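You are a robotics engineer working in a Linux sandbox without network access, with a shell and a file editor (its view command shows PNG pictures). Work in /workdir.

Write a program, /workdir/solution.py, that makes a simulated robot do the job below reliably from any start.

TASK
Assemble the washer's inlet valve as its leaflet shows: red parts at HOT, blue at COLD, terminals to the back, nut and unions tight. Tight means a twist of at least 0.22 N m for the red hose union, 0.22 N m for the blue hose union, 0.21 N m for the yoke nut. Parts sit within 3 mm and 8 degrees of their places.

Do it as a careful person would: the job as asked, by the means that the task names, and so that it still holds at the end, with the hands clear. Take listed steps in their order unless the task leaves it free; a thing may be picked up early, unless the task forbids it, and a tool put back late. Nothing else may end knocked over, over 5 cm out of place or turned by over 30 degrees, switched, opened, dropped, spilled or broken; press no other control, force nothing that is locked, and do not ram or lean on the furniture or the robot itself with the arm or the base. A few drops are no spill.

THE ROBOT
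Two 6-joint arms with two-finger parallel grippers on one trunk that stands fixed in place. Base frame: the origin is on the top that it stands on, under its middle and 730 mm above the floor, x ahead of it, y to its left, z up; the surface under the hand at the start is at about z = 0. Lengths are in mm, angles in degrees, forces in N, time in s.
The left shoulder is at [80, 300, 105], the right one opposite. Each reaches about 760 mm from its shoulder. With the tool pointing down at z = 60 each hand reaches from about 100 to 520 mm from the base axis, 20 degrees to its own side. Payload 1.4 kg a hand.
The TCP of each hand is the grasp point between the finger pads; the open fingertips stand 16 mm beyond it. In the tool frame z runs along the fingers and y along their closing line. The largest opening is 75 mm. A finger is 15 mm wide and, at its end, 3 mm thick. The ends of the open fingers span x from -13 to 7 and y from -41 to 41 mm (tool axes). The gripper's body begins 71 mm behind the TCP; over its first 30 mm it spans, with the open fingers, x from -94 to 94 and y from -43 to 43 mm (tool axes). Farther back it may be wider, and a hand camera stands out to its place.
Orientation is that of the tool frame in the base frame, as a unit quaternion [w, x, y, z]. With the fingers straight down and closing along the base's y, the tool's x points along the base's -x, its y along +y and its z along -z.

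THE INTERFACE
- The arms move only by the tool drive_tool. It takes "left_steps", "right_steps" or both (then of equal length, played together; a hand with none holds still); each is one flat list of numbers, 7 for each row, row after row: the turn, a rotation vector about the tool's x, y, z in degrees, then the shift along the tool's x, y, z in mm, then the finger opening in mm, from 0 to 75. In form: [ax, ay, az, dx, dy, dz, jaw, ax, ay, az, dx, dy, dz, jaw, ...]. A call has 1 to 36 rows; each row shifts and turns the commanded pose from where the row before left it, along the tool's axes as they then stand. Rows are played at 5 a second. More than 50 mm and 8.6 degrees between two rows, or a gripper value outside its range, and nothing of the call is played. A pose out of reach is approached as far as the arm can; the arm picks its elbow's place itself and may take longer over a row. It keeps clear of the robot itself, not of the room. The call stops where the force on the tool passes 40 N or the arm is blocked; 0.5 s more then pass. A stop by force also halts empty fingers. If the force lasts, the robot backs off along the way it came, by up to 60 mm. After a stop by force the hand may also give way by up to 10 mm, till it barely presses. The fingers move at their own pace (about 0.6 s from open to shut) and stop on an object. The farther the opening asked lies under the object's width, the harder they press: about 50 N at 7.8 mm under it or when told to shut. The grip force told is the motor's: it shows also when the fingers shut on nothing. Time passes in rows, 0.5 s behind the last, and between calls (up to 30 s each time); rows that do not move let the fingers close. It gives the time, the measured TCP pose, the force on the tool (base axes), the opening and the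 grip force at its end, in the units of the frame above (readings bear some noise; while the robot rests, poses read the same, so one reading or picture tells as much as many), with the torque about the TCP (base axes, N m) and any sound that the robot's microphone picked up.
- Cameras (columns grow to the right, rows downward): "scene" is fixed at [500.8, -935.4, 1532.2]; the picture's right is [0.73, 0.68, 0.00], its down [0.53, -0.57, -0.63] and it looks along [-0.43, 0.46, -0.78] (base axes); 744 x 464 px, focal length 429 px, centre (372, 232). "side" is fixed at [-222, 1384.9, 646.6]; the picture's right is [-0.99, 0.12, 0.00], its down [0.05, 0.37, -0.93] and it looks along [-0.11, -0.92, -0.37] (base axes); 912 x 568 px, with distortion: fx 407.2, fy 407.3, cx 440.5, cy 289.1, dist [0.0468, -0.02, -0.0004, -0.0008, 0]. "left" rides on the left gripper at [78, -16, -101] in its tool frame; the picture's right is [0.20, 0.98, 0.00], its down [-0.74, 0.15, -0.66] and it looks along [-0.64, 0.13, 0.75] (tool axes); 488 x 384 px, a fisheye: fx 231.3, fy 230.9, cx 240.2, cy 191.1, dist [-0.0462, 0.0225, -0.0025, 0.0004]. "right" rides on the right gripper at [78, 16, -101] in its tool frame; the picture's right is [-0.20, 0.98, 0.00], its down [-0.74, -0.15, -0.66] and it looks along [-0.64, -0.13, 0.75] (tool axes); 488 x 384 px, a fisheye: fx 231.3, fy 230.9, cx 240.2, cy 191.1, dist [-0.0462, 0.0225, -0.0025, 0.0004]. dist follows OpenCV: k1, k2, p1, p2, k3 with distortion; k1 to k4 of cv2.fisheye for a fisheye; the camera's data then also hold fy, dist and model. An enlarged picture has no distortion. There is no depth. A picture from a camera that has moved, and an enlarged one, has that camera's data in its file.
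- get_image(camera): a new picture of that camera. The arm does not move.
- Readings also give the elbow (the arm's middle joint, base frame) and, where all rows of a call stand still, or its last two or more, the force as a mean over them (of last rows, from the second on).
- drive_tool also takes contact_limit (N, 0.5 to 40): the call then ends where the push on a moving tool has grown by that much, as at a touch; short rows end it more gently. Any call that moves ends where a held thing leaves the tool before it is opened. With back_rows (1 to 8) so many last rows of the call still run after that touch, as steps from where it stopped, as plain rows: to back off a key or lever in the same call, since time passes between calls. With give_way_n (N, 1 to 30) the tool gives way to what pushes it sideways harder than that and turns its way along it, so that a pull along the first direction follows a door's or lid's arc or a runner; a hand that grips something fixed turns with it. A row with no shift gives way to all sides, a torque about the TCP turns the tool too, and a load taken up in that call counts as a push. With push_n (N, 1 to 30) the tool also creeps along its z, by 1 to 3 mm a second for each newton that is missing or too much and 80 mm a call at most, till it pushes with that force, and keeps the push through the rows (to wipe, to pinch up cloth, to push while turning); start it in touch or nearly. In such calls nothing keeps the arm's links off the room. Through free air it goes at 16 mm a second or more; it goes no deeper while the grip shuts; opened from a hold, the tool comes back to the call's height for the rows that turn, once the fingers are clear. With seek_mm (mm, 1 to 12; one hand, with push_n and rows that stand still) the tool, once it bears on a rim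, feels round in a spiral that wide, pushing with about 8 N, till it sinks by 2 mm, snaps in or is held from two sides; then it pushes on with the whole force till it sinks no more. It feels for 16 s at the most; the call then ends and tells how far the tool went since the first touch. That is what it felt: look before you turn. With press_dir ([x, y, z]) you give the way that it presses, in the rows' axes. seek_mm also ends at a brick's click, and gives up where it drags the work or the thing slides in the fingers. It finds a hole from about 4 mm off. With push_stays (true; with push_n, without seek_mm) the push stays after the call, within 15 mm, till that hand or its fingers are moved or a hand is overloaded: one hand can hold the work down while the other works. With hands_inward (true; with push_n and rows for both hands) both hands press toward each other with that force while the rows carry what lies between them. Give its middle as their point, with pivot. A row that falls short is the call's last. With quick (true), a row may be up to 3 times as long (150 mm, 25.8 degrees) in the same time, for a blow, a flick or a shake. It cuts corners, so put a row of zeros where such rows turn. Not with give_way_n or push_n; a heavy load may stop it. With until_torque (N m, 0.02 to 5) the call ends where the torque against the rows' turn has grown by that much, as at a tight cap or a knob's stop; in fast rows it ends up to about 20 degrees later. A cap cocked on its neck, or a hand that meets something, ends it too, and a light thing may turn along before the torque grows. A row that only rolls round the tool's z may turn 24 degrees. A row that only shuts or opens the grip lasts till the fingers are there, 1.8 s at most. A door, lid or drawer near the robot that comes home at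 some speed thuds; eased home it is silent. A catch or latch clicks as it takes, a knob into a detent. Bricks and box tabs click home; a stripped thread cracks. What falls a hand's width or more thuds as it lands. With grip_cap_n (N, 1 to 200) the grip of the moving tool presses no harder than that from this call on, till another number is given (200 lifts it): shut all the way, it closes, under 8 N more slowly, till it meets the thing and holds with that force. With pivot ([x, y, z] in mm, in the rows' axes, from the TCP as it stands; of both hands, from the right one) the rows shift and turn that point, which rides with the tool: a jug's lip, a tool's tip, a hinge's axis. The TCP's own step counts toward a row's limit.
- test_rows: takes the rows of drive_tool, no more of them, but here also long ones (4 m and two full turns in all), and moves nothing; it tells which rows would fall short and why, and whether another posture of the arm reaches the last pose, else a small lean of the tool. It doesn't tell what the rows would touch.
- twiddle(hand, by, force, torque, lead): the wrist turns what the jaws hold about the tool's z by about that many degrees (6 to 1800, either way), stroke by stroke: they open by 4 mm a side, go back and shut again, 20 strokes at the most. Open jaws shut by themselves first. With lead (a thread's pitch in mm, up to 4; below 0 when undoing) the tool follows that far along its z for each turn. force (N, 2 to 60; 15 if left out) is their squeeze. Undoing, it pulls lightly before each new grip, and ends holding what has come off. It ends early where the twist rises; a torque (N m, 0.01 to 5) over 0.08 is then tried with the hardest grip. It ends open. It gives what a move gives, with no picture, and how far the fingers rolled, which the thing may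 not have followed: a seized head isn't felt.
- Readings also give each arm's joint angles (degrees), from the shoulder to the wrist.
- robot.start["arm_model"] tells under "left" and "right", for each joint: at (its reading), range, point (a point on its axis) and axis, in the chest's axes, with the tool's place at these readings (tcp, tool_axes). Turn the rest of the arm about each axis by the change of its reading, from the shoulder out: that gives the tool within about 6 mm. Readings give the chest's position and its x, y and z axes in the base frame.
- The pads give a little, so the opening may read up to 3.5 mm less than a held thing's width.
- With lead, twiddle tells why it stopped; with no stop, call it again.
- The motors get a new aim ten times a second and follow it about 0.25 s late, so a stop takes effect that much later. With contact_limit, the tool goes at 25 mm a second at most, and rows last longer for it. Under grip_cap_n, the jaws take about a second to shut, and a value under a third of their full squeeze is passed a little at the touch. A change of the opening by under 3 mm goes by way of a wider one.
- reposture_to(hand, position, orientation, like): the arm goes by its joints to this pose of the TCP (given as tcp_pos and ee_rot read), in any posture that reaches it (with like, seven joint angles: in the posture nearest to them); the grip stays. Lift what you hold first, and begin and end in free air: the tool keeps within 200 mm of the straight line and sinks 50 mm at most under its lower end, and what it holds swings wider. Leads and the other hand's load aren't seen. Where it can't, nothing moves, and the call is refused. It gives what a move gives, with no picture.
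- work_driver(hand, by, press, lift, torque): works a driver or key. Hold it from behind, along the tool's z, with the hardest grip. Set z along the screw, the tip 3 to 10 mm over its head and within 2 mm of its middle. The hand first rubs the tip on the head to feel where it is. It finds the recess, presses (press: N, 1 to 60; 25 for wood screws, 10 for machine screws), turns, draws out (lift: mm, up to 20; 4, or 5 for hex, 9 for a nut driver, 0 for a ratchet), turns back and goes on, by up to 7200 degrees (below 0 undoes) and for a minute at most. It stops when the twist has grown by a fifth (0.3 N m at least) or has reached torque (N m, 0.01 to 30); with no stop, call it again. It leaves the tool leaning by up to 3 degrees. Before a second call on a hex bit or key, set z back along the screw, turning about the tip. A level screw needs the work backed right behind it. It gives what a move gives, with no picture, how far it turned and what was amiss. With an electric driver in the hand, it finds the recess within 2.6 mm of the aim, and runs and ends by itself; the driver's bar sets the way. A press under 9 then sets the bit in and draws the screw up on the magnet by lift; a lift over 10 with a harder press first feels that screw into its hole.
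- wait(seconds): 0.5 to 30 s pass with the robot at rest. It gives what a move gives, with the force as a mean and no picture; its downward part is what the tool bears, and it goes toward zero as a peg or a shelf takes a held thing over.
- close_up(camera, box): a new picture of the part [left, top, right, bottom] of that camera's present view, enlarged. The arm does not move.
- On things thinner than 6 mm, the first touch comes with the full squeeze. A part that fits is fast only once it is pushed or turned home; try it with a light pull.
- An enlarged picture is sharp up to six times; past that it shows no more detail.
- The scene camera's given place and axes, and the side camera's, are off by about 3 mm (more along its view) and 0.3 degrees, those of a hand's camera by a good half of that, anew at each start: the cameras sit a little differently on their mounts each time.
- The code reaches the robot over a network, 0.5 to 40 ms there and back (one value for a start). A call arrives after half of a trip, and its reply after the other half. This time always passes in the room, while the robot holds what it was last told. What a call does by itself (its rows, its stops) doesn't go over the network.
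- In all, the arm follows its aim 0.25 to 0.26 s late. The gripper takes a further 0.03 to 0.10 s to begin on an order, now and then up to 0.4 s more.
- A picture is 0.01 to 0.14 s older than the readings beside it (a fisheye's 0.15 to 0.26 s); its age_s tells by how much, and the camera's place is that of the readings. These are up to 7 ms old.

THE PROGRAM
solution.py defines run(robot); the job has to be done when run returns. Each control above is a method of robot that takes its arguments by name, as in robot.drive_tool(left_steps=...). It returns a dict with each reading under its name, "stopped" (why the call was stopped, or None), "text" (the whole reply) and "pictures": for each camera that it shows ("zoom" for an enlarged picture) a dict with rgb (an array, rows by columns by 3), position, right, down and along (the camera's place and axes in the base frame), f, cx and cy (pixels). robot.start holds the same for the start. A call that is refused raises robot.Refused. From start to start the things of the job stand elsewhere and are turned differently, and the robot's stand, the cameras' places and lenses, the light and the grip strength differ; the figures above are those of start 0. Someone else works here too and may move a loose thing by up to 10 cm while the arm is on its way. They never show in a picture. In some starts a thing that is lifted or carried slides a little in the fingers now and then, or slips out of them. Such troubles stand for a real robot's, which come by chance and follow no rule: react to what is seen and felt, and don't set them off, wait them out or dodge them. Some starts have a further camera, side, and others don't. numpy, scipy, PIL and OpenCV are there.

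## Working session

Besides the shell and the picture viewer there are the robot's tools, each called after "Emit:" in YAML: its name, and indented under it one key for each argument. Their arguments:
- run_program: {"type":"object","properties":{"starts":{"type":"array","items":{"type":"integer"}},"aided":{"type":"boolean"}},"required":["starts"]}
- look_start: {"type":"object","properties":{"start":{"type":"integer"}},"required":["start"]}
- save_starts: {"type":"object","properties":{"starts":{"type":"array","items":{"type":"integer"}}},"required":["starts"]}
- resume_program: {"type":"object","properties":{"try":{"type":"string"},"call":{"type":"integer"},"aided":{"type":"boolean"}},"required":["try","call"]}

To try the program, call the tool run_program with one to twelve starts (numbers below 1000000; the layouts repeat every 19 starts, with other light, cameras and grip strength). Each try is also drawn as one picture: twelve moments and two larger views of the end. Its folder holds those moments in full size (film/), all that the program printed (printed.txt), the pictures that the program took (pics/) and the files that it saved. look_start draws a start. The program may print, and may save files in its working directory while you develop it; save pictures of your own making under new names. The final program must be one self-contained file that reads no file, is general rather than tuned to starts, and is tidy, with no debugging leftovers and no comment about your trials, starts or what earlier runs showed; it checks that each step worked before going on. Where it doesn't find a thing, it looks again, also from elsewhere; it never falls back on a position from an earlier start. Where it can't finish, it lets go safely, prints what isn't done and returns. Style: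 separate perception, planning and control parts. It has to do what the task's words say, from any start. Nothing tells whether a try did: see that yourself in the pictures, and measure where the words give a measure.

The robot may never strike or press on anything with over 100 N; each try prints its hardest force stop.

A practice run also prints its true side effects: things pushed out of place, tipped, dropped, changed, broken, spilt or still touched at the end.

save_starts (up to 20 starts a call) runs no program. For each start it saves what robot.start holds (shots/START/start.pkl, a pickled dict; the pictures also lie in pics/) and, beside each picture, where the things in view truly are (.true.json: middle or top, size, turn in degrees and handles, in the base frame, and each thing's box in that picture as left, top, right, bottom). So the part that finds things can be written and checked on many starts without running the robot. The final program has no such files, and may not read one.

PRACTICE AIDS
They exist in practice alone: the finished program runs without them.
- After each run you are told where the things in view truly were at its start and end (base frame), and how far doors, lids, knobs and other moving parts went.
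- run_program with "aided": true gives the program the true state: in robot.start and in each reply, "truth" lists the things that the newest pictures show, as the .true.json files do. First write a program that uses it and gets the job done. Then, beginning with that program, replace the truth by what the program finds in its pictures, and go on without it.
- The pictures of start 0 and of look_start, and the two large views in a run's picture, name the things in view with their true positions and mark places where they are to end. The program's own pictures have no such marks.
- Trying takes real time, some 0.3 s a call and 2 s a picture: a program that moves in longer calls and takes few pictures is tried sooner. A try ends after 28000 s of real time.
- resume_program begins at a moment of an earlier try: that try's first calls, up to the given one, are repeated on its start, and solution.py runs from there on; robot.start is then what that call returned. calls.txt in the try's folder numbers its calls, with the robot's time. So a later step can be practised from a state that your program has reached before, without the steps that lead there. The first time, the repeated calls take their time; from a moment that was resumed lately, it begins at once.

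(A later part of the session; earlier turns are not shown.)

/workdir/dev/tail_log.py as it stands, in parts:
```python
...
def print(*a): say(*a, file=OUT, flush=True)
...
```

```bash
cd /workdir; sed -n 679,817p runs/026_start12/out.txt | cut -c1-190
```

```text
== hose union at HOT call 724 t 1128.0 real 1642 cpu 360 pics 274
   plan right final at [ 192. -235.   13.] tilt 0 lean 20 stroke 120 [ 30. -34. 149.  50.  14.  45.] [ 51.  36.  66.  63. -16. -52.]
    recognise 274 [ 192. -235.   35.] ('red hose union', array([ 192.7, -235.1,   13.5]), 0, 0.64) 0.2s
   plan right final at [ 193. -235.   13.] tilt 0 lean 20 stroke 120 [ 31. -34. 149.  50.  15.  46.] [ 52.  36.  67.  63. -16. -51.]
    fit pick red hose union [275] 0.6 [-0.06  0.27  0.06  0.15  0.22 -0.74]
     line pick [ 0.66 -0.6  -0.06 -0.17  0.1  -0.04] F [-0.1  0.6  1.7] M [-0.03  0.04  0.03] w 64.0 ff 0.0
     line pick [ 0.46  0.37 -0.09  0.16  0.05  0.02] F [ 0.8 -0.2  1.5] M [-0.01  0.02  0.01] w 64.0 ff 0.1
     shut F [1.7 1.3 2.9] M [-0.05  0.07  0.02] w 35.1 ff 26.1
    fit check_load red hose union [276] 0.66 [-0.29  0.05  0.09 -0.11  0.4  -0.18]
    anchor left 277 [ 0.09 -0.81 -0.38 -0.03  0.22  0.08] 
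    fit check_base valve [278] 0.43 [ 1.92 -0.75  1.02  0.23  0.32  0.02]
    anchor right 278 [-1.91  0.74 -1.02 -0.24 -0.32 -0.02] 
    fit check_base hose washer [278, 277] 0.71 [-0.19 -0.11  0.01  1.45 -0.26  0.33]
    anchor left 279 [-0.05  0.12  0.03 -0.01  0.07 -0.01] 
    anchor right 280 [ 0.19  0.26 -0.09 -0.09  0.03  0.3 ] 
    fit insert red hose union [280, 279] 0.52 [ 0.19 -0.69  0.94  1.22  0.04  0.  ]
     line insert [-0.71  0.76  2.8   0.64 -0.2   0.26] F [ 0.3 -1.5  1. ] M [-0.03  0.01 -0.04] w 35.1 ff 26.2
     line insert [ 0.74  0.71 -0.6   0.05  0.1   0.24] F [-3.1 -3.9 -0.9] M [ 0.01 -0.02 -0.06] w 35.1 ff 25.8
     line insert [-0.83 -0.35 -2.15 -0.39  0.26  0.12] F [5.  5.6 1.6] M [0.   0.07 0.01] w 35.1 ff 26.3
     line insert [-0.28 -0.55  0.58  0.07 -0.06 -0.14] F [2.1 2.8 1.3] M [-0.02  0.04 -0.01] w 35.1 ff 26.1
     line insert [ 0.11 -0.23  2.85  0.16 -0.15  0.14] F [2.6 3.9 5.5] M [-0.14  0.15 -0.04] w 35.1 ff 26.2
     press [-0.8  -0.14 -0.94] F [3.4 2.1 9.3] M [-0.14  0.14  0.  ] w 35.1 ff 26.7
    anchor left 281 [-0.07 -0.1   0.09 -0.01 -0.06  0.04] 
    anchor right 282 [ 0.23  0.08  1.75 -0.02 -0.05 -0.26] 
    fit insert red hose union [282, 281] 0.56 [-0.11  0.16 -0.23  0.08  0.13  0.92]
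     swivel -120.0 -> -119.4 twist 0.09 F [-3.7 -4.6  4.7] M [0.05 0.01 0.07] w 35.1 ff 26.3 [0.26 0.84 8.23]
     swivel 119.1 -> 117.8 twist -0.09 F [-4.1 -2.6 -1.8] M [-0.01 -0.04 -0.06] w 54.0 ff 0.1 None
    anchor left 283 [-0.18  0.07  0.07  0.   -0.02 -0.  ] 
    anchor right 284 [-1.38  0.89 -1.11  0.36 -0.08  0.07] 
    fit screw red hose union [284, 283] 0.6 [-0.31  0.19 -0.09  0.72 -0.12 -0.82]
     line screw [-0.37 -0.51 -1.37 -0.5  -0.08  0.04] F [ 3.3  4.4 -0.1] M [-0.02  0.02 -0.05] w 54.0 ff 0.0
     line screw [-0.68 -0.23 -0.62  0.14  0.11  0.38] F [-1.2 -0.6 -1.4] M [-0.01  0.01 -0.03] w 54.0 ff 0.1
     shut F [0.  0.2 1. ] M [-0.05 -0.03 -0.02] w 35.1 ff 26.4
     swivel -120.0 -> -119.4 twist 0.09 F [-1.4 -1.8  7. ] M [ 0.1  -0.03  0.08] w 35.1 ff 26.4 [-0.17  0.78  7.16]
     swivel 119.0 -> 118.1 twist -0.03 F [-1.9 -2.6 -1. ] M [-0.02  0.01 -0.01] w 54.0 ff 0.0 None
     line screw [-0.26 -0.81 -0.53 -0.23  0.3  -0.08] F [3.2 2.5 1.6] M [-0.03  0.02 -0.02] w 54.0 ff 0.2
     shut F [-5.  -4.4  0. ] M [ 0.22 -0.3   0.01] w 35.1 ff 25.9
     swivel -120.0 -> -119.0 twist 0.16 F [-4.  -5.3  2.7] M [-0.08 -0.12  0.13] w 35.1 ff 25.6 [-2.06  1.4   5.78]
     swivel 118.7 -> 117.4 twist -0.08 F [-2.9 -3.7 -1.1] M [ 0.03 -0.04 -0.05] w 54.0 ff 0.1 None
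     line screw [ 0.26 -0.8  -1.04 -0.56  0.4   0.11] F [-0.8 -0.9 -1.1] M [-0.03  0.   -0.05] w 54.0 ff 0.0
     line screw [-0.07 -0.63 -0.22 -0.1   0.04  0.12] F [5.4 4.9 1.2] M [-0.07  0.03 -0.04] w 54.0 ff 0.0
     shut F [3.2 4.7 4.7] M [-0.21  0.21 -0.02] w 35.1 ff 31.1
     swivel -120.0 -> -119.3 twist 0.02 F [-3.  -4.9  3.7] M [ 0.09  0.03 -0.01] w 34.8 ff 31.4 [-1.17  1.09  5.61]
     swivel 119.1 -> 118.2 twist -0.12 F [-4.  -3.3 -1.8] M [-0.02 -0.03 -0.08] w 54.0 ff 0.0 None
    anchor left 285 [-0.32 -0.4   0.04 -0.03  0.02  0.02] 
    anchor right 286 [-0.38  0.06  0.08 -0.23  0.2   0.14] 
    fit screw red hose union [286, 285] 0.62 [-0.29  0.2   0.07  0.71 -0.11 -2.31]
     line screw [-0.9  -1.42 -1.92 -0.53  0.44 -0.12] F [ 0.6  1.3 -0.7] M [-0.03 -0.01 -0.02] w 54.0 ff 0.1
     line screw [-0.14 -0.33 -0.51  0.03 -0.01  0.13] F [ 1.7  1.7 -0.1] M [-0.03  0.01 -0.05] w 54.0 ff 0.0
     shut F [-0.5 -1.2 -0.4] M [ 0.06 -0.12 -0.06] w 35.1 ff 32.3
     swivel -120.0 -> -118.8 twist 0.13 F [-4.7 -4.8  5.3] M [ 0.06 -0.16  0.1 ] w 35.1 ff 32.0 [-1.81  1.14  3.19]
     swivel 119.3 -> 118.6 twist -0.07 F [-3.9 -3.8 -1.9] M [-0.02 -0.01 -0.04] w 54.0 ff 0.0 None
     line screw [-1.6  -0.96 -1.94 -0.06  0.48  0.03] F [2.9 4.7 1. ] M [-0.02 -0.05 -0.01] w 54.0 ff 0.1
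     line screw [0.56 0.3  1.13 0.17 0.16 0.15] F [-2.8 -2.8 -0.9] M [ 0.02 -0.01 -0.03] w 54.0 ff 0.1
     shut F [1.9 2.8 0.3] M [-0.14  0.12 -0.04] w 35.1 ff 26.4
     swivel -120.0 -> -118.7 twist 0.1 F [-3.9 -5.2  4.6] M [-0.19 -0.04  0.07] w 35.1 ff 26.6 [-1.31  0.96  3.59]
     swivel 118.3 -> 116.7 twist -0.07 F [-2.3 -2.3 -2.1] M [ 0.04  0.   -0.05] w 54.0 ff 0.0 None
     line screw [ 0.68  0.09  0.21 -0.18  0.32 -0.06] F [-2.  -2.  -1.4] M [ 0.01 -0.06 -0.01] w 54.0 ff 0.1
     shut F [-5.9 -6.1 -0.3] M [ 0.24 -0.38 -0.02] w 35.1 ff 31.4
     swivel -120.0 -> -118.8 twist 0.13 F [-5.6 -5.4  4.9] M [ 0.04 -0.12  0.09] w 35.1 ff 31.7 [-2.93  1.76  2.03]
     swivel 119.0 -> 118.0 twist -0.1 F [-5.1 -4.  -1.7] M [ 0.05 -0.04 -0.07] w 54.0 ff 0.0 None
    anchor left 287 [-0.26 -0.22  0.02 -0.    0.11  0.04] 
    anchor right 288 [-0.26 -0.13  0.53 -0.18  0.02  0.09] 
    fit screw red hose union [288, 287] 0.62 [-0.25  0.1   0.1   0.49 -0.12 -2.13]
     line screw [-1.3  -1.77 -2.64 -0.48  0.44 -0.21] F [4.  4.1 1.1] M [-0.04 -0.01 -0.08] w 54.0 ff 0.1
     line screw [ 0.16  0.37 -0.03 -0.01  0.04  0.12] F [-1.7 -1.  -0.9] M [-0.01  0.   -0.04] w 54.0 ff 0.0
     shut F [-0.1 -0.5  1. ] M [-0.11  0.1   0.01] w 34.8 ff 26.2
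     swivel -120.0 -> -118.5 twist 0.09 F [-3.3 -4.6  4.8] M [-0.2  -0.01  0.07] w 34.8 ff 25.9 [-0.59  0.91  3.98]
     swivel 118.6 -> 117.8 twist -0.05 F [-1.8 -1.3 -0.3] M [ 0.    0.01 -0.04] w 54.0 ff 0.1 None
     line screw [-0.02 -0.35 -1.24 -0.22  0.41 -0.3 ] F [2.7 3.2 1.2] M [-0.03 -0.03 -0.04] w 54.0 ff 0.1
     shut F [-0.6 -0.1  1.1] M [ 0.02 -0.04 -0.01] w 35.1 ff 26.0
     swivel -120.0 -> -118.8 twist 0.11 F [-4.  -3.6  3.7] M [-0.17 -0.03  0.08] w 35.1 ff 26.2 [-2.41  1.31  0.05]
     swivel 118.7 -> 117.2 twist -0.08 F [-4.2 -4.3 -0.9] M [-0.02 -0.04 -0.04] w 54.0 ff 0.2 None
     line screw [-0.81 -1.98 -2.08 -0.3   0.45 -0.13] F [1.8 2.9 0.1] M [-0.02 -0.02 -0.03] w 54.0 ff 0.0
     line screw [0.26 1.17 1.71 0.16 0.05 0.21] F [1.4 0.9 0.7] M [ 0.02 -0.01  0.03] w 54.0 ff 0.0
     line screw [-0.51 -0.89 -2.2  -0.19  0.32  0.27] F [2.5 3.9 1. ] M [-0.02  0.02 -0.02] w 54.0 ff 0.0
     line screw [-0.94  0.62  0.29  0.18 -0.11  0.18] F [3.2 3.7 1.3] M [-0.01  0.03  0.04] w 54.0 ff 0.0
     shut F [2.7 3.6 4.5] M [-0.22  0.28 -0.02] w 34.8 ff 26.2
      [807] stopped: stopped in row 4 (right hand): the torque grew by the amount asked; the commanded pose is now the measured one
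     swivel -120.0 -> -21.7 twist -0.09 F [-1.  -2.2 -0.6] M [-0.1   0.3  -0.09] w 34.0 ff 29.5 [-2.23 -0.78  5.59]
     swivel -2.5 -> -0.5 twist 0.15 F [3.4 0.6 9.8] M [-0.07  0.26  0.14] w 34.0 ff 29.7 [-2.74 -0.7   4.24]
     swivel -2.5 -> -1.7 twist 0.25 F [ 0.9 -0.1  9. ] M [ 0.01 -0.19  0.25] w 34.0 ff 29.3 [-2.55 -0.84  4.13]
     swivel -2.5 -> -1.8 twist 0.38 F [-0.6 -2.2  9. ] M [ 0.05 -0.11  0.38] w 34.0 ff 29.7 [-2.51 -0.7   4.09]
     swivel -2.5 -> -2.0 twist 0.42 F [-0.5 -2.6  7.6] M [-0.01 -0.08  0.41] w 34.0 ff 29.4 [-2.46 -0.43  3.93]
     swivel -2.5 -> -2.5 twist 0.54 F [ 0.3  0.1 10.8] M [-0.05 -0.12  0.54] w 34.0 ff 29.6 [-2.09 -0.68  3.6 ]
     swivel -2.5 -> -1.7 twist 0.6 F [-0.8 -3.  10.2] M [-0.09 -0.06  0.59] w 34.4 ff 30.1 [-1.78 -0.66  3.28]
     swivel -2.5 -> -3.0 twist 0.55 F [-2.2 -2.7  9.3] M [-0.16 -0.09  0.55] w 34.4 ff 30.9 [-1.49 -0.35  3.25]
     swivel -2.5 -> -2.5 twist 0.49 F [-1.2 -1.8  9.1] M [-0.2  -0.09  0.49] w 34.8 ff 31.3 [-0.9   0.02  3.51]
     swivel -2.5 -> -2.7 twist 0.45 F [ 0.  -0.7 10.6] M [-0.14  0.01  0.45] w 34.8 ff 32.9 [-0.91  1.1   3.46]
     swivel -2.5 -> -2.5 twist 0.55 F [ 0.7 -1.5 12.1] M [-0.12  0.08  0.54] w 34.8 ff 33.0 [-0.44  1.13  3.07]
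     swivel -2.5 -> -2.4 twist 0.54 F [-0.6 -2.1  7.8] M [-0.1   0.07  0.53] w 34.8 ff 33.4 [-0.76  1.62  3.06]
     swivel -2.5 -> -2.8 twist 0.49 F [-2.  -4.2  5.4] M [0.04 0.05 0.48] w 34.8 ff 34.1 [-1.13  2.22  3.04]
     swivel -2.5 -> -3.0 twist 0.41 F [-0.8 -2.4  8.9] M [-0.01  0.06  0.4 ] w 34.8 ff 32.7 [-1.51  2.34  2.52]
    anchor left 289 [ 0.09 -0.01  0.37 -0.04 -0.06  0.07] 
    fit install valve [290] 0.46 [-1.87  1.69  0.22 -0.37 -0.26  0.05]
    anchor right 290 [ 1.87 -1.69 -0.24  0.37  0.26 -0.05] 
    fit install red hose union [290, 289] 0.68 [-0.07  0.11  2.77  0.3  -0.17 -0.83]
hose union at HOT: it does not sit in its place
    anchor left 291 [ 0.01 -0.06  0.04 -0.02 -0.04 -0.03] 
    anchor right 292 [ 0.4  -0.41 -0.76  0.01  0.01  0.03] 
    fit find_again red hose union [292, 291] 0.67 [-0.04 -0.05  2.75  0.13 -0.14 -2.02]
== hose union at HOT call 829 t 1306.2 real 1880 cpu 384 pics 293
   plan left final at [328.  66.  61.] tilt 0 lean 5 stroke 180 [-41.  24.  85.  64.   1.  11.] [-36.  21.  89.  65.  -4. -67.]
    fit install valve [293] 0.48 [ 4.08 -2.21  0.54 -0.02  0.23 -0.35]
    anchor right 293 [-4.09  2.09 -0.52 -0.   -0.22  0.32] 
    anchor left 294 [-2.35  0.84 -1.19  0.08 -0.    0.31] 
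     line screw [ 0.13 -0.99  1.72 -0.14 -0.41  0.1 ] F [ 0.1 -0.3  0.2] M [-0.03  0.05  0.02] w 53.6 ff 0.0
     line screw [ 0.8   0.11 -0.8  -0.03 -0.02  0.23] F [-1.4  0.3 -1.1] M [ 0.02 -0.02  0.03] w 53.6 ff 0.0
     shut F [-4.6  3.1 -0.8] M [-0.29 -0.26  0.07] w 35.1 ff 26.4
      [837] stopped: stopped in row 2 (left hand): the torque grew by the amount asked; the commanded pose is now the measured one
     swivel -180.0 -> -4.3 twist -0.27 F [ 4.5 -2.1  3.4] M [ 0.14  0.15 -0.27] w 35.1 ff 26.7 [0.43 0.86 2.03]
     swivel -2.5 -> -0.2 twist 0.03 F [ 3.2 -2.6  7.8] M [0.23 0.11 0.03] w 34.8 ff 26.2 [0.15 0.64 1.41]
      [839] stopped: stopped in row 2 (left hand): the torque grew by the amount asked; the commanded pose is now the measured one
     swivel -175.5 -> -3.1 twist -0.28 F [ 2.7 -1.7  3.3] M [-0.08 -0.01 -0.28] w 34.8 ff 25.3 [-0.28  0.69  1.74]
     swivel -2.5 -> -0.3 twist 0.02 F [ 3.6 -2.3 10.3] M [0.38 0.23 0.02] w 34.8 ff 31.8 [-0.44  0.87  1.12]
      [841] stopped: stopped in row 2 (left hand): the torque grew by the amount asked; the commanded pose is now the measured one
     swivel -172.2 -> -3.2 twist -0.37 F [ 4.5 -1.7  5.2] M [ 0.15  0.12 -0.37] w 34.4 ff 30.5 [-0.54  0.96  1.96]
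     swivel -2.5 -> -0.3 twist -0.13 F [ 2.7 -2.   5.9] M [ 0.4   0.32 -0.13] w 34.4 ff 30.2 [-1.27  0.11  1.34]
      [843] stopped: stopped in row 3 (left hand): the torque grew by the amount asked; the commanded pose is now the measured one
     swivel -168.7 -> -4.4 twist -0.2 F [ 3.7 -2.7  5. ] M [ 0.34  0.23 -0.21] w 34.0 ff 29.1 [-3.97 -0.37  2.13]
     swivel -2.5 -> -0.5 twist 0.14 F [ 3.6 -0.9 12. ] M [0.34 0.12 0.13] w 34.0 ff 29.5 [-4.87 -0.91  0.8 ]
     swivel -2.5 -> -0.8 twist 0.47 F [ 1.1 -1.  11.1] M [0.38 0.06 0.46] w 34.0 ff 29.0 [-5.02 -1.02  0.64]
     swivel -2.5 -> -2.2 twist 0.47 F [ 0.2  0.4 10.8] M [0.06 0.23 0.47] w 34.4 ff 29.0 [-5.08 -0.92  0.44]
     swivel -2.5 -> -1.6 twist 0.59 F [-2.1  1.3  9.1] M [0.34 0.08 0.6 ] w 34.4 ff 30.2 [-5.02 -0.69  0.46]
     swivel -2.5 -> -2.9 twist 0.59 F [-0.2 -1.6 10.8] M [0.37 0.17 0.58] w 34.8 ff 31.5 [-5.47 -0.37  0.31]
     swivel -2.5 -> -2.3 twist 0.59 F [-0.4 -2.  10.5] M [0.3  0.1  0.58] w 34.8 ff 32.1 [-6.13 -0.15  0.37]
     swivel -2.5 -> -3.0 twist 0.46 F [-2.9  1.5  7.9] M [0.33 0.13 0.47] w 35.1 ff 33.4 [-6.75  0.16  0.45]
     swivel -2.5 -> -4.4 twist 0.17 F [ 0.6 -0.9 11.7] M [0.37 0.07 0.16] w 35.1 ff 31.5 [-7.64  1.36  0.5 ]
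     swivel -2.5 -> -1.9 twist 0.29 F [ 0.4  0.3 10. ] M [0.34 0.   0.29] w 35.1 ff 31.3 [-7.96  2.12  0.44]
     swivel -2.5 -> -3.0 twist 0.27 F [-1.8  1.6  7.5] M [0.22 0.02 0.28] w 34.8 ff 30.4 [-8.98  2.06  0.48]
    fit install valve [295] 0.42 [ 0.59  0.84 -0.93  0.06  0.03 -0.01]
    anchor right 295 [-0.58 -0.83  0.93 -0.06 -0.03  0.  ] 
    anchor left 296 [-0.54 -1.26  0.68  0.05 -0.11 -0.17] 
    fit install red hose union [296, 295] 0.67 [-0.13 -0.13  2.7   0.02 -0.29  0.86]
hose union at HOT: it does not sit in its place
    fit find_again valve [297] 0.43 [-0.03 -0.03 -0.   -0.06 -0.03  0.05]
    anchor right 297 [ 0.04  0.06 -0.01  0.07  0.03 -0.05] 
    anchor left 298 [-0.31  0.51 -0.12 -0.16 -0.02 -0.01] 
    fit find_again red hose union [298, 297] 0.69 [ 0.03 -0.02  2.69 -0.01 -0.33 -4.7 ]
```

```bash
cd /workdir; ls runs/026_start12 shots/12 | head -30; for s in 4 5 12 16; do grep -n "fit install red hose\|fit install yoke nut\|fit install hose washer\|fit install strainer\|fit install coil yoke\|TRUE" runs/026_start$s/out.txt | cut -c1-260 | tail -22; echo; done | head -70
```

```text
runs/026_start12:
calls.txt
film
film.png
log.pkl
out.txt
pics
printed.txt
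solution.py

shots/12:
pics
start.pkl
262:    TRUE [('plunger guide', [450.0, -41.0, 71.0], -160.0, 0, [48.0, 94.0]), ('plunger guide', [448.0, -120.0, 71.0], 22.0, 0, [48.0, 94.0])]
303:    TRUE [('red coil', [458.0, -40.0, 69.0], -91.0, 0, [52.0, 87.0])]
346:    TRUE [('blue coil', [456.0, -120.0, 69.0], -90.0, 0, [52.0, 87.0])]
381:    fit install coil yoke [186, 185] 0.66 [ 0.85  0.17  0.65 -0.13 -0.29  0.1 ]
383:    TRUE [('coil yoke', [450.0, -80.0, 89.0], -91.0, 0, [87.0, 91.0])]
571:    fit install yoke nut [209, 208] 0.74 [-0.95  1.24  0.11 -0.65 -0.86 -5.88]
573:    TRUE [('yoke nut', [450.0, -80.0, 99.0], -145.0, 0, [90.0, 107.0])]
598:    fit install strainer [218, 217] 0.56 [ 0.84  0.11 -0.29  1.05 -1.35  0.02]
600:    TRUE [('strainer', [390.0, -35.0, 64.0], -25.0, 0, [48.0, 79.0])]
625:    fit install strainer [227, 226] 0.6 [ 1.3   0.36  0.05  0.66 -1.91  0.23]
627:    TRUE [('strainer', [390.0, -35.0, 64.0], -25.0, 0, [48.0, 79.0]), ('strainer', [390.0, -125.0, 64.0], -72.0, 0, [48.0, 79.0])]
667:    fit install hose washer [242, 241] 0.79 [-0.12 -0.29  0.21 -0.08 -0.2   0.47]
669:    TRUE [('hose washer', [390.0, -35.0, 72.0], -104.0, 0, [70.0, 74.0])]
696:    fit install hose washer [253, 252] 0.55 [ 1.04  0.12 -0.48 -2.05 -3.41  0.74]
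698:    TRUE [('hose washer', [390.0, -35.0, 72.0], -104.0, 0, [70.0, 74.0]), ('hose washer', [390.0, -125.0, 72.0], -64.0, 0, [70.0, 74.0])]
778:    fit install red hose union [269, 268] 0.63 [ 0.02 -0.18  3.08 -0.24  0.17 -1.16]
819:    fit install red hose union [275, 274] 0.62 [ 0.01 -0.11  3.07 -0.17  0.16 -0.19]
863:    fit install red hose union [281, 280] 0.63 [ 0.01 -0.1   3.06 -0.18  0.2  -1.65]
909:    fit install red hose union [287, 286] 0.65 [-0.   -0.08  2.97 -0.08  0.14 -2.88]
936:    fit install red hose union [293, 292] 0.64 [ 0.01 -0.06  3.08 -0.24  0.08 -0.92]
1005:    fit install red hose union [303, 302] 0.64 [ 0.01 -0.16  3.09 -0.18  0.27 -2.42]
1056:    fit install red hose union [309, 308] 0.65 [ 0.06 -0.1   3.03 -0.13  0.13 -0.48]

382:    TRUE [('red coil', [407.0, 111.0, 69.0], -90.0, 0, [52.0, 87.0]), ('valve body', [372.0, 70.0, 60.0], -90.0, 0, [12.0, 109.0])]
410:    TRUE [('blue coil', [408.0, 29.0, 69.0], -90.0, 0, [52.0, 87.0]), ('valve body', [372.0, 70.0, 60.0], -90.0, 0, [12.0, 109.0])]
433:    fit install coil yoke [207, 206] 0.72 [ 1.02 -0.69  0.45  0.11 -0.57 -0.09]
435:    TRUE [('coil yoke', [400.0, 69.0, 89.0], -90.0, 0, [87.0, 91.0])]
619:    fit install yoke nut [230, 229] 0.42 [ 0.22  0.54  0.   -0.59 -1.78 -8.15]
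621:    TRUE [('yoke nut', [400.0, 69.0, 99.0], 162.0, 0, [90.0, 107.0]), ('valve body', [373.0, 69.0, 60.0], -90.0, 0, [12.0, 109.0])]
654:    fit install strainer [241, 240] 0.59 [ 0.48  0.18 -0.23  0.45 -1.28 -0.26]
656:    TRUE [('strainer', [340.0, 114.0, 64.0], -98.0, 0, [48.0, 79.0]), ('valve body', [373.0, 69.0, 60.0], -90.0, 0, [12.0, 109.0])]
678:    fit install strainer [250, 249] 0.55 [ 2.08  1.62 -0.4  -1.46 -2.2  -1.07]
680:    TRUE [('strainer', [340.0, 114.0, 64.0], -98.0, 0, [48.0, 79.0]), ('strainer', [340.0, 25.0, 64.0], -42.0, 0, [48.0, 79.0]), ('valve body', [373.0, 69.0, 60.0], -90.0, 0, [12.0, 109.0])]
710:    fit install hose washer [263, 262] 0.77 [ 0.24 -0.22 -0.03 -0.68 -0.6   0.33]
712:    TRUE [('hose washer', [340.0, 114.0, 72.0], -120.0, 0, [70.0, 74.0]), ('valve body', [373.0, 69.0, 60.0], -90.0, 0, [12.0, 109.0])]
737:    fit install hose washer [275, 274] 0.81 [-0.09 -0.08 -0.08  0.31 -0.41  0.09]
739:    TRUE [('hose washer', [340.0, 114.0, 72.0], -120.0, 0, [70.0, 74.0]), ('hose washer', [340.0, 24.0, 72.0], -125.0, 0, [70.0, 74.0])]
833:    fit install red hose union [292, 291] 0.72 [ 0.14  0.12  2.38 -0.39 -0.5  -0.05]
861:    fit install red hose union [298, 297] 0.64 [-0.05  0.35  2.38  0.03 -0.19 -0.58]
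892:    fit install red hose union [304, 303] 0.63 [-0.06  0.24  2.4  -0.06 -0.14  2.03]
919:    fit install red hose union [310, 309] 0.66 [ 0.04  0.35  2.37  0.11 -0.13 -1.79]
944:    fit install red hose union [316, 315] 0.67 [ 0.03  0.28  2.42  0.07 -0.29  0.77]
970:    fit install red hose union [322, 321] 0.65 [ 0.03  0.4   2.45  0.37  0.07 -3.  ]
1011:    fit install red hose union [328, 327] 0.66 [-0.09  0.21  2.59 -0.09 -0.29 -0.3 ]
1052:    fit install red hose union [334, 333] 0.67 [-0.09  0.19  2.57 -0.11 -0.31  0.63]

279:    TRUE [('red coil', [408.0, 60.0, 69.0], -91.0, 0, [52.0, 87.0])]
326:    TRUE [('blue coil', [407.0, -20.0, 69.0], -91.0, 0, [52.0, 87.0])]
351:    fit install coil yoke [184, 183] 0.61 [ 0.81 -0.43  0.32  0.05 -0.44 -0.07]
353:    TRUE [('coil yoke', [400.0, 20.0, 89.0], -90.0, 0, [87.0, 91.0])]
546:    fit install yoke nut [227, 226] 0.6 [-0.04  0.05  0.29 -0.07 -1.6  -2.22]
548:    TRUE [('yoke nut', [399.0, 19.0, 99.0], -78.0, 0, [90.0, 107.0])]
573:    fit install strainer [236, 235] 0.56 [ 1.14 -0.27 -0.29 -0.86 -1.6   0.26]
575:    TRUE [('strainer', [340.0, 65.0, 64.0], 74.0, 0, [48.0, 79.0])]
603:    fit install strainer [247, 246] 0.56 [ 0.9   0.74 -0.3   0.28 -1.54 -0.36]
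605:    TRUE [('strainer', [340.0, 65.0, 64.0], 74.0, 0, [48.0, 79.0]), ('strainer', [339.0, -25.0, 64.0], 148.0, 0, [48.0, 79.0])]
641:    fit install hose washer [260, 259] 0.72 [-0.15 -0.42 -0.09 -0.85 -0.05 -0.8 ]
643:    TRUE [('hose washer', [339.0, 64.0, 72.0], -106.0, 0, [70.0, 74.0])]
676:    fit install hose washer [273, 272] 0.76 [-0.28  0.79 -0.01  0.36  0.04 -0.65]
678:    TRUE [('hose washer', [339.0, 64.0, 72.0], -106.0, 0, [70.0, 74.0]), ('hose washer', [339.0, -25.0, 72.0], -78.0, 0, [70.0, 74.0])]
775:    fit install red hose union [290, 289] 0.68 [-0.07  0.11  2.77  0.3  -0.17 -0.83]
812:    fit install red hose union [296, 295] 0.67 [-0.13 -0.13  2.7   0.02 -0.29  0.86]
843:    fit install red hose union [302, 301] 0.6 [-0.01  0.04  2.64  0.21 -0.2  -2.74]
882:    fit install red hose union [308, 307] 0.67 [-0.18 -0.12  2.68 -0.09 -0.38 -0.18]
910:    fit install red hose union [314, 313] 0.67 [ 0.01  0.03  2.75  0.2  -0.16 -3.53]
938:    fit install red hose union [320, 319] 0.67 [-0.01  0.06  2.73  0.24 -0.25 -2.93]
972:    fit install red hose union [326, 325] 0.65 [-0.07  0.05  2.69  0.18 -0.23  0.83]
1000:    fit install red hose union [332, 331] 0.62 [-0.07  0.03  2.66  0.13 -0.17 -0.43]

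274:    TRUE [('red coil', [458.0, 59.0, 69.0], -91.0, 0, [52.0, 87.0]), ('valve body', [422.0, 20.0, 60.0], -90.0, 0, [12.0, 109.0])]
```

```bash
cd /workdir; sed -n 354,548p runs/026_start12/out.txt | grep -v "anchor\|line screw" | cut -c1-150 | awk 'NR<40 || NR>75'
```

```text
== yoke nut call 395 t 597.4 real 935 cpu 249 pics 185
yoke nut: there is no way to take it
    recognise 186 [152. 349.  22.] ('blue hose union', array([180.1, 358.7,  15.3]), 1, 0.69) 0.4s
   survey done; missing ['yoke nut'] 16 call 401 t 606.6 real 943 cpu 251 pics 187
    recognise 188 [240. 227.  22.] None 2.9s
    recognise 189 [329. 320.  22.] None 2.8s
    recognise 191 [318. 305.  22.] None 2.8s
   survey done; missing ['yoke nut'] 16 call 408 t 618.6 real 963 cpu 262 pics 192
    recognise 193 [350. 111.  22.] None 2.4s
    recognise 194 [370. 112.  22.] None 3.1s
    recognise 195 [156. -19.  22.] ('yoke nut', array([159.3, -30.7,  13. ]), 0, 0.76) 0.4s
    recognise 196 [177. -13.  22.] ('yoke nut', array([161.6, -36.5,  -0.2]), 0, 0.46) 2.9s
    recognise 197 [323. 304.  22.] None 3.1s
    recognise 198 [291. 145.  22.] None 1.3s
    recognise 199 [339. 308.  22.] None 3.4s
    recognise 200 [426. 284.  22.] None 2.9s
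    recognise 201 [453.  80.  22.] None 4.2s
    recognise 202 [247. 219.  22.] None 3.0s
   survey done; missing [] 18 call 422 t 624.7 real 1015 cpu 291 pics 205
== yoke nut call 422 t 624.7 real 1015 cpu 291 pics 205
   plan left final at [159. -31.  13.] tilt 0 lean 20 stroke 120 [-73.   9. 115.  33.  -2.  -8.] [-42.  30.  67.  68. -17. -57.]
    recognise 205 [159. -31.  22.] ('yoke nut', array([159.7, -29.5,  12.8]), 0, 0.87) 0.4s
   plan left final at [160. -29.  13.] tilt 0 lean 20 stroke 120 [-73.   9. 115.  34.  -2. -10.] [-42.  30.  67.  68. -17. -57.]
    fit pick yoke nut [206] 0.67 [-1.4   0.2   0.09  0.33 -0.14 -0.12]
     line pick [ 0.05 -0.2  -0.13  0.03 -0.07 -0.01] F [ 0.8 -0.3  2. ] M [ 0.04  0.03 -0.08] w 54.0 ff 0.1
     shut F [ 0.6 -0.8  0.3] M [-0.01  0.   -0.01] w 27.0 ff 26.4
    fit check_load yoke nut [207] 0.65 [ 0.    0.03  0.14 -0.14 -0.15 -0.05]
    fit insert yoke nut [209, 208] 0.65 [ 0.82  0.37 -0.56  0.41 -0.55  0.34]
     line insert [ 0.11  0.34 -0.22 -0.06 -0.37 -0.01] F [ 0.5 -0.4 -0.9] M [-0.01  0.06  0.03] w 27.0 ff 26.5
     line insert [ 0.12 -0.45  2.04 -0.15 -0.52 -0.01] F [ 1.  -0.5  0.1] M [-0.03 -0.01  0.01] w 27.0 ff 26.9
     line insert [ 0.41 -0.12  0.76  0.09  0.1   0.06] F [ 0.6 -1.   1.8] M [ 0.01  0.01 -0.02] w 27.0 ff 26.6
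     line insert [-0.48  0.24 -1.79  0.19  0.37 -0.1 ] F [ 2.6 -3.   1.6] M [0.04 0.   0.  ] w 27.0 ff 26.7
     line insert [ 0.04 -0.1   1.2  -0.21 -0.17  0.04] F [-1.8  1.8 -0.2] M [ 0.17  0.08 -0.03] w 27.0 ff 27.5
     press [-0.2   0.4  -0.55] F [0.3 0.  5.6] M [ 0.1   0.02 -0.02] w 27.4 ff 27.1
    fit insert yoke nut [211, 210] 0.66 [-0.66 -0.15  0.52  0.44  0.58 -0.74]
     swivel -120.0 -> -119.3 twist 0.1 F [-4.9  4.   5.1] M [-0.12 -0.2   0.08] w 27.0 ff 26.8 [-0.02  0.81  4.92]
     swivel 119.2 -> 118.3 twist -0.03 F [-3.   3.7 -2.4] M [-0.08 -0.04 -0.02] w 42.9 ff 0.0 None
    fit screw yoke nut [213, 212] 0.69 [-0.26 -0.09 -0.01  0.19 -0.53 -0.25]
     shut F [ 1.6 -0.4  2. ] M [-0.19 -0.03 -0.01] w 27.0 ff 25.3
     swivel -120.0 -> -118.9 twist 0.1 F [-3.2  3.   6.1] M [0.16 0.29 0.09] w 26.6 ff 26.7 [-0.01  0.12  1.41]
     swivel 118.5 -> 117.1 twist -0.05 F [1.3 0.5 0.9] M [ 0.01 -0.01 -0.05] w 43.7 ff 0.1 None
    fit screw yoke nut [221, 220] 0.63 [-0.02 -0.1  -0.03  0.16 -0.41 18.18]
     shut F [ 2.8 -4.2  1. ] M [0.2  0.03 0.  ] w 26.6 ff 26.6
     swivel -120.0 -> -119.0 twist 0.1 F [-4.6  3.9  3.7] M [0.16 0.15 0.07] w 26.6 ff 26.9 [0.38 1.54 0.35]
     swivel 119.0 -> 118.1 twist -0.02 F [-3.2  3.3 -2.1] M [-0.02  0.    0.  ] w 43.7 ff 0.0 None
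     shut F [-1.6  1.1  0. ] M [ 0.09 -0.07  0.01] w 26.6 ff 25.9
     swivel -120.0 -> -119.6 twist 0.14 F [-5.5  4.5  3.7] M [-0.06 -0.09  0.1 ] w 26.6 ff 31.8 [ 1.09  2.58 -1.27]
     swivel 119.5 -> 119.0 twist -0.03 F [-3.9  3.3 -2.3] M [-0.04  0.03 -0.01] w 43.7 ff 0.0 None
     shut F [ 3.5 -3.3  1. ] M [-0.13  0.03  0.02] w 26.6 ff 26.2
     swivel -120.0 -> -119.5 twist 0.08 F [-4.   3.   6.2] M [0.16 0.24 0.06] w 26.6 ff 26.0 [ 0.43  0.77 -0.64]
     swivel 118.9 -> 117.6 twist -0.01 F [ 3.4 -3.7  1.4] M [ 0.01  0.03 -0.04] w 43.7 ff 0.0 None
    fit screw yoke nut [223, 222] 0.54 [-0.25 -0.06  0.02  0.14 -0.65 17.34]
     shut F [ 3.  -1.6  2.8] M [-0.19 -0.03 -0.02] w 26.6 ff 26.2
     swivel -120.0 -> -119.2 twist 0.11 F [-6.7  4.5  5.1] M [-0.17 -0.26  0.07] w 26.6 ff 31.8 [ 0.09  1.56 -1.95]
     swivel 119.0 -> 118.0 twist -0.08 F [-4.   4.9 -2.5] M [-0.04 -0.04 -0.04] w 43.7 ff 0.0 None
     shut F [ 3.6 -3.1  2.6] M [-0.15  0.01  0.01] w 26.6 ff 26.3
     swivel -120.0 -> -118.9 twist 0.1 F [-4.3  2.7  5.6] M [0.21 0.11 0.07] w 26.6 ff 26.4 [ 0.51  1.6  -0.37]
     swivel 118.7 -> 117.1 twist -0.02 F [ 1.8 -1.9  0.9] M [ 0.03  0.01 -0.03] w 43.7 ff 0.0 None
     shut F [-2.5  0.7  0.4] M [ 0.02 -0.01  0.02] w 26.6 ff 26.9
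      [563] stopped: stopped in row 26 (left hand): the torque grew by the amount asked; the commanded pose is now the measured one
     swivel -120.0 -> -95.9 twist -0.11 F [ 3.7 -2.9  5.6] M [ 0.11  0.21 -0.09] w 26.6 ff 26.2 [-0.22  1.9  -1.92]
     swivel -2.5 -> -0.7 twist 0.15 F [ 1.9 -2.  11. ] M [0.11 0.16 0.16] w 26.6 ff 26.4 [-0.07  2.05 -2.81]
     swivel -2.5 -> -2.1 twist 0.26 F [ 1.  -0.4 13.3] M [0.02 0.12 0.26] w 26.6 ff 26.8 [-0.41  1.3  -3.08]
     swivel -2.5 -> -2.6 twist 0.21 F [ 0.9 -0.5 13.7] M [0.11 0.1  0.21] w 26.6 ff 26.0 [-0.15  1.53 -3.03]
     swivel -2.5 -> -2.5 twist 0.21 F [ 0.3 -0.2 12.9] M [0.08 0.14 0.21] w 26.6 ff 26.1 [-0.22  1.88 -3.36]
     swivel -2.5 -> -2.3 twist 0.25 F [ 1.2 -0.9 13. ] M [ 0.   -0.02  0.26] w 26.6 ff 26.4 [-0.32  1.73 -3.39]
     swivel -2.5 -> -2.6 twist 0.23 F [-0.2  0.2 10.7] M [0.1  0.17 0.23] w 26.6 ff 26.4 [-0.51  1.38 -3.33]
     swivel -2.5 -> -2.3 twist 0.27 F [ 1.6 -0.9 14.2] M [0.12 0.07 0.28] w 26.6 ff 26.5 [-0.52  1.32 -3.6 ]
     swivel -2.5 -> -2.5 twist 0.31 F [ 0.7 -0.3 11.7] M [0.08 0.16 0.31] w 26.6 ff 27.4 [-0.33  1.25 -3.62]
     swivel -2.5 -> -2.5 twist 0.34 F [-3.6  2.3 11.1] M [0.05 0.02 0.32] w 26.6 ff 26.8 [-0.43  1.12 -4.04]
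     swivel -2.5 -> -2.2 twist 0.31 F [ 1.  -0.2 12. ] M [0.09 0.2  0.31] w 26.6 ff 27.4 [-0.35  1.16 -3.73]
     swivel 117.7 -> 114.7 twist -0.02 F [-3.6  3.5 -1.3] M [-0.03  0.    0.  ] w 43.7 ff 0.1 None
    fit screw valve [225] 0.5 [-0.14  0.32 -0.33  0.11  0.09 -0.97]
    fit screw yoke nut [225, 224] 0.6 [-0.25  0.22  0.37  0.37 -0.59 23.72]
     shut F [-3.7  3.9 -0.3] M [-0.27 -0.1   0.05] w 27.0 ff 27.5
      [580] stopped: stopped in row 3 (left hand): the torque grew by the amount asked; the commanded pose is now the measured one
     swivel -120.0 -> -2.0 twist -0.15 F [-3.7  4.2  0.2] M [-0.13  0.01 -0.13] w 27.0 ff 26.0 [-0.22  0.21 -1.28]
     swivel -2.5 -> -0.9 twist 0.18 F [-0.5 -1.5  8. ] M [ 0.03 -0.03  0.17] w 27.0 ff 25.8 [ 0.25  0.81 -2.37]
     swivel -2.5 -> -2.0 twist 0.24 F [ 1.  -2.8  9.7] M [ 0.23 -0.01  0.23] w 27.0 ff 26.7 [ 0.97  1.26 -2.54]
     swivel -2.5 -> -2.7 twist 0.2 F [ 1.6 -3.1 11.2] M [0.22 0.14 0.19] w 27.0 ff 26.5 [ 1.41  1.29 -3.  ]
     swivel -2.5 -> -2.6 twist 0.19 F [ 0.4 -2.1 12.8] M [ 0.17 -0.02  0.19] w 27.0 ff 26.0 [ 1.21  1.34 -3.48]
     swivel -2.5 -> -2.9 twist 0.09 F [ 0.1 -0.3  8.6] M [0.14 0.11 0.09] w 27.0 ff 32.1 [ 1.32  0.82 -3.47]
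      [586] stopped: stopped in row 3 (left hand): the torque grew by the amount asked; the commanded pose is now the measured one
     swivel -106.9 -> -8.2 twist -0.11 F [-0.1  1.   0.2] M [-0.07 -0.02 -0.11] w 26.6 ff 29.7 [ 3.01  0.75 -2.72]
     swivel -2.5 -> -0.9 twist 0.16 F [ 1.6 -1.3 10.5] M [-0.09  0.03  0.16] w 26.6 ff 29.5 [ 3.03  0.36 -3.6 ]
     swivel -2.5 -> -1.6 twist 0.33 F [ 0.9 -1.8 11. ] M [-0.03  0.1   0.33] w 26.3 ff 29.2 [ 3.19  0.21 -3.44]
     swivel -2.5 -> -2.7 twist 0.29 F [-5.2  3.3  6.4] M [-0.01 -0.13  0.28] w 26.3 ff 29.4 [ 3.56  0.31 -4.06]
     swivel -2.5 -> -2.1 twist 0.33 F [-5.3  2.6  7.6] M [0.01 0.02 0.33] w 26.3 ff 29.4 [ 3.29 -0.09 -4.08]
     swivel -2.5 -> -2.4 twist 0.37 F [-3.9  2.3  8.6] M [0.07 0.12 0.37] w 26.6 ff 29.2 [ 2.98 -0.64 -4.2 ]
     swivel -2.5 -> -2.4 twist 0.32 F [-4.   2.9  5.6] M [0.06 0.07 0.32] w 26.6 ff 29.3 [ 3.44 -0.21 -4.04]
     swivel -2.5 -> -2.7 twist 0.39 F [-6.1  3.   8.1] M [ 0.12 -0.16  0.38] w 26.6 ff 30.4 [ 3.54  0.19 -4.64]
     swivel -2.5 -> -2.5 twist 0.42 F [-5.2  2.   7. ] M [0.39 0.02 0.42] w 26.6 ff 30.0 [ 3.24 -0.71 -4.65]
     swivel -2.5 -> -2.3 twist 0.38 F [-4.1  2.9  6.7] M [0.11 0.   0.37] w 26.6 ff 30.4 [ 3.5  -0.46 -4.66]
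     swivel -2.5 -> -2.5 twist 0.47 F [-3.6  1.2  9.2] M [ 0.23 -0.02  0.46] w 26.6 ff 30.6 [ 3.34 -0.68 -4.68]
     swivel -2.5 -> -2.4 twist 0.45 F [-2.   0.3 11. ] M [0.2  0.08 0.45] w 26.6 ff 30.6 [ 3.04 -1.04 -4.8 ]
     swivel -2.5 -> -2.4 twist 0.42 F [-3.9  1.8  8. ] M [ 0.18 -0.07  0.41] w 26.6 ff 30.1 [ 3.18 -0.97 -4.77]
     swivel -2.5 -> -2.3 twist 0.46 F [-5.6  2.   6.6] M [ 0.07 -0.08  0.45] w 26.6 ff 31.2 [ 3.04 -0.8  -4.28]
     swivel -2.5 -> -2.6 twist 0.43 F [-3.7  1.6 11.5] M [0.13 0.04 0.42] w 26.6 ff 31.2 [ 3.05 -1.23 -4.77]
     swivel -2.5 -> -2.8 twist 0.4 F [-5.7  2.3  5.3] M [ 0.17 -0.15  0.4 ] w 27.0 ff 32.6 [ 3.03 -2.25 -4.67]
     swivel -2.5 -> -2.3 twist 0.4 F [-3.5  2.5  7.2] M [ 0.17 -0.04  0.4 ] w 27.0 ff 32.4 [ 3.07 -2.69 -4.96]
    fit install yoke nut [227, 226] 0.6 [-0.04  0.05  0.29 -0.07 -1.6  -2.22]
   seated at [-0.04  0.05  0.29 -1.13 -1.3  74.82]
    TRUE [('yoke nut', [399.0, 19.0, 99.0], -78.0, 0, [90.0, 107.0])]
```

```bash
cd /workdir; for s in 4 5 16; do echo START $s; awk '/^== yoke nut/{p=1} /^== strainer at HOT/{p=0} p' runs/026_start$s/out.txt | grep "swivel -\|shut" | sed 's/ M \[[^]]*\]//' | awk '{ if ($1=="shut") printf "|"; else printf " %s:%s", $4, $6 } END {print ""}'; done; cat runs/026_start12/printed.txt | head; tail -5 runs/026_start12/calls.txt | cut -c1-200
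```

```text
START 4
| -119.1:0.16| -118.5:0.1| -118.9:0.07| -119.2:0.08| -119.0:0.07| -119.3:0.1| -118.8:0.08| -119.1:0.13| -119.2:0.09| -119.0:0.12| -119.2:0.0| -119.1:0.02| -119.4:0.08| -119.4:0.11| -119.4:0.15| -118.9:0.1| -119.2:0.06| -119.1:0.04| -80.8:-0.1 -0.7:0.16 -2.1:0.24 -2.5:0.19 -2.5:0.25 -2.4:0.2 -2.6:0.22 -2.3:0.22 -2.2:0.3 -2.9:0.31 -2.5:0.3 -2.4:0.28 -2.3:0.2 -11.4:0.38| -1.2:-0.08 -0.6:0.21 -1.7:0.32 -2.4:0.33 -2.4:0.35 -2.4:0.32 -2.0:0.36 -2.8:0.36 -2.2:0.36 -2.7:0.39 -2.4:0.36 -3.0:0.34 -2.3:0.36 -27.6:-0.08 -0.3:0.23 -1.1:0.39 -2.1:0.47 -2.5:0.48 -2.5:0.53 -2.4:0.56 -2.2:0.65 -2.4:0.62 -2.2:0.58 -3.0:0.5 -3.0:0.48
START 5
| -119.5:0.06| -119.3:0.11| -118.9:0.11| -119.4:0.1| -119.1:0.04| -119.3:0.1| -119.9:0.07| -119.5:-0.02| -119.6:0.0| -119.2:0.07| -119.6:0.06| -119.3:0.02| -119.3:0.08| -119.5:0.09| -119.3:0.08| -119.3:0.05| -119.7:0.07| -119.8:0.12| -78.1:-0.1 -0.9:0.11 -27.9:-0.19 -0.4:0.21 -2.0:0.22 -2.8:0.37 -2.0:0.3 -2.3:0.3| -1.1:-0.16 -0.8:0.32 -1.7:0.3 -2.3:0.34 -2.5:0.34 -2.2:0.4 -2.4:0.34 -2.8:0.39 -2.7:0.29 -2.3:0.33 -2.6:0.3 -2.6:0.26 -3.0:0.24 -7.2:-0.18 -0.4:0.19 -1.3:0.31 -2.4:0.42 -2.2:0.39 -2.2:0.41 -2.5:0.48 -2.7:0.44 -2.4:0.54 -2.3:0.49 -2.5:0.5 -2.6:0.53 -2.1:0.51 -2.5:0.55 -2.5:0.52
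START 16
| -119.8:0.09| -119.7:0.1| -119.6:0.14| -119.6:0.06| -120.1:0.1| -120.0:0.14| -119.7:0.15| -120.1:0.08| -119.7:0.09| -119.7:0.13| -119.3:0.12| -119.7:0.08| -119.4:0.07| -119.4:0.12| -119.5:0.08| -119.4:0.11| -118.7:0.09| -119.2:0.14| -73.3:-0.06 -1.3:0.19 -2.2:0.23 -2.2:0.19 -2.4:0.22 -2.9:0.2 -2.3:0.25 -2.7:0.24 -2.5:0.19 -2.3:0.21 -2.5:0.25 -2.5:0.19 -2.4:0.18 -14.7:-0.2| -1.6:-0.19 -1.2:0.14 -1.6:0.15 -3.1:0.26 -2.0:0.21 -2.5:0.28 -2.9:0.33 -2.1:0.34 -2.5:0.3 -2.5:0.3 -2.6:0.26 -2.7:0.3 -2.1:0.22 -11.8:-0.1 -0.7:0.24 -2.0:0.32 -2.2:0.41 -2.5:0.4 -2.1:0.42 -3.0:0.37 -2.0:0.47 -2.8:0.41 -2.6:0.34 -2.1:0.45 -2.9:0.33 -2.6:0.41 -2.4:0.4 -2.8:0.39 -2.7:0.31
1022 1577.0 s close_up
1023 1579.5 s drive_tool
1024 1580.8 s drive_tool
1025 1583.6 s drive_tool
1026 1585.5 s drive_tool
```

```bash
cd /workdir; python3 - <<'E'
import pickle,json
L=pickle.load(open('runs/026_start12/log.pkl','rb'))['log']
for t in L[290]['truth']: print(t)
print()
for t in L[274]['truth']: print(t)
E
```

```text
{'name': 'diaphragm', 'centre': [401.0, 60.0, 48.0], 'size': [26.0, 26.0, 16.0], 'yaw': -99.0, 'tilt': 0, 'foot_top_z': [40.0, 56.0]}
{'name': 'plunger', 'centre': [401.0, 59.0, 62.0], 'size': [10.0, 10.0, 28.0], 'yaw': 180.0, 'tilt': 0, 'foot_top_z': [48.0, 76.0]}
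{'name': 'plunger guide', 'centre': [402.0, 60.0, 71.0], 'size': [33.0, 31.0, 46.0], 'yaw': -140.0, 'tilt': 0, 'foot_top_z': [48.0, 93.0]}
{'name': 'red coil', 'centre': [410.0, 59.0, 69.0], 'size': [38.0, 53.0, 34.0], 'yaw': -93.0, 'tilt': 0, 'foot_top_z': [52.0, 86.0]}
{'name': 'strainer', 'centre': [340.0, 64.0, 64.0], 'size': [17.0, 17.0, 31.0], 'yaw': 74.0, 'tilt': 0, 'foot_top_z': [48.0, 79.0]}
{'name': 'hose washer', 'centre': [340.0, 64.0, 72.0], 'size': [26.0, 24.0, 4.0], 'yaw': -109.0, 'tilt': 0, 'foot_top_z': [70.0, 74.0]}
{'name': 'diaphragm', 'centre': [399.0, -21.0, 48.0], 'size': [26.0, 26.0, 16.0], 'yaw': -131.0, 'tilt': 0, 'foot_top_z': [40.0, 56.0]}
{'name': 'plunger', 'centre': [400.0, -21.0, 62.0], 'size': [10.0, 10.0, 28.0], 'yaw': -147.0, 'tilt': 0, 'foot_top_z': [48.0, 76.0]}
{'name': 'plunger guide', 'centre': [399.0, -21.0, 71.0], 'size': [33.0, 31.0, 46.0], 'yaw': 46.0, 'tilt': 0, 'foot_top_z': [48.0, 93.0]}
{'name': 'blue coil', 'centre': [406.0, -21.0, 69.0], 'size': [38.0, 53.0, 34.0], 'yaw': -93.0, 'tilt': 0, 'foot_top_z': [52.0, 86.0]}
{'name': 'strainer', 'centre': [340.0, -24.0, 64.0], 'size': [17.0, 17.0, 31.0], 'yaw': 148.0, 'tilt': 0, 'foot_top_z': [48.0, 79.0]}
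{'name': 'hose washer', 'centre': [339.0, -24.0, 72.0], 'size': [26.0, 24.0, 4.0], 'yaw': -78.0, 'tilt': 0, 'foot_top_z': [70.0, 74.0]}
{'name': 'coil yoke', 'centre': [400.0, 19.0, 88.0], 'size': [124.0, 26.0, 4.0], 'yaw': -92.0, 'tilt': 0, 'foot_top_z': [86.0, 90.0]}
{'name': 'red hose union', 'centre': [340.0, 65.0, 82.0], 'size': [36.0, 36.0, 45.0], 'yaw': 117.0, 'tilt': 0, 'foot_top_z': [60.0, 105.0]}
{'name': 'blue hose union', 'centre': [192.0, 356.0, 35.0], 'size': [36.0, 36.0, 45.0], 'yaw': 27.0, 'tilt': 0, 'foot_top_z': [12.0, 57.0]}
{'name': 'yoke nut', 'centre': [400.0, 20.0, 99.0], 'size': [28.0, 28.0, 17.0], 'yaw': -78.0, 'tilt': 0, 'foot_top_z': [90.0, 107.0]}

{'name': 'diaphragm', 'centre': [400.0, 59.0, 48.0], 'size': [26.0, 26.0, 16.0], 'yaw': -99.0, 'tilt': 0, 'foot_top_z': [40.0, 56.0]}
{'name': 'plunger', 'centre': [401.0, 59.0, 62.0], 'size': [10.0, 10.0, 28.0], 'yaw': 180.0, 'tilt': 0, 'foot_top_z': [48.0, 76.0]}
{'name': 'plunger guide', 'centre': [401.0, 60.0, 71.0], 'size': [33.0, 31.0, 46.0], 'yaw': -139.0, 'tilt': 0, 'foot_top_z': [48.0, 93.0]}
{'name': 'red coil', 'centre': [409.0, 59.0, 69.0], 'size': [38.0, 53.0, 34.0], 'yaw': -93.0, 'tilt': 0, 'foot_top_z': [52.0, 86.0]}
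{'name': 'strainer', 'centre': [340.0, 64.0, 64.0], 'size': [17.0, 17.0, 31.0], 'yaw': 74.0, 'tilt': 0, 'foot_top_z': [48.0, 79.0]}
{'name': 'hose washer', 'centre': [339.0, 64.0, 72.0], 'size': [26.0, 24.0, 4.0], 'yaw': -106.0, 'tilt': 0, 'foot_top_z': [70.0, 74.0]}
{'name': 'diaphragm', 'centre': [399.0, -21.0, 48.0], 'size': [26.0, 26.0, 16.0], 'yaw': -131.0, 'tilt': 0, 'foot_top_z': [40.0, 56.0]}
{'name': 'plunger', 'centre': [399.0, -21.0, 62.0], 'size': [10.0, 10.0, 28.0], 'yaw': -147.0, 'tilt': 0, 'foot_top_z': [48.0, 76.0]}
{'name': 'plunger guide', 'centre': [399.0, -21.0, 71.0], 'size': [33.0, 31.0, 46.0], 'yaw': 46.0, 'tilt': 0, 'foot_top_z': [48.0, 93.0]}
{'name': 'blue coil', 'centre': [406.0, -21.0, 69.0], 'size': [38.0, 53.0, 34.0], 'yaw': -93.0, 'tilt': 0, 'foot_top_z': [52.0, 86.0]}
{'name': 'strainer', 'centre': [339.0, -25.0, 64.0], 'size': [17.0, 17.0, 31.0], 'yaw': 148.0, 'tilt': 0, 'foot_top_z': [48.0, 79.0]}
{'name': 'hose washer', 'centre': [339.0, -25.0, 72.0], 'size': [26.0, 24.0, 4.0], 'yaw': -78.0, 'tilt': 0, 'foot_top_z': [70.0, 74.0]}
{'name': 'coil yoke', 'centre': [400.0, 19.0, 88.0], 'size': [124.0, 26.0, 4.0], 'yaw': -92.0, 'tilt': 0, 'foot_top_z': [86.0, 90.0]}
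{'name': 'red hose union', 'centre': [201.0, -235.0, 35.0], 'size': [36.0, 36.0, 45.0], 'yaw': 10.0, 'tilt': 0, 'foot_top_z': [12.0, 57.0]}
{'name': 'blue hose union', 'centre': [192.0, 356.0, 35.0], 'size': [36.0, 36.0, 45.0], 'yaw': 27.0, 'tilt': 0, 'foot_top_z': [12.0, 57.0]}
{'name': 'yoke nut', 'centre': [399.0, 19.0, 99.0], 'size': [28.0, 28.0, 17.0], 'yaw': -78.0, 'tilt': 0, 'foot_top_z': [90.0, 107.0]}
```

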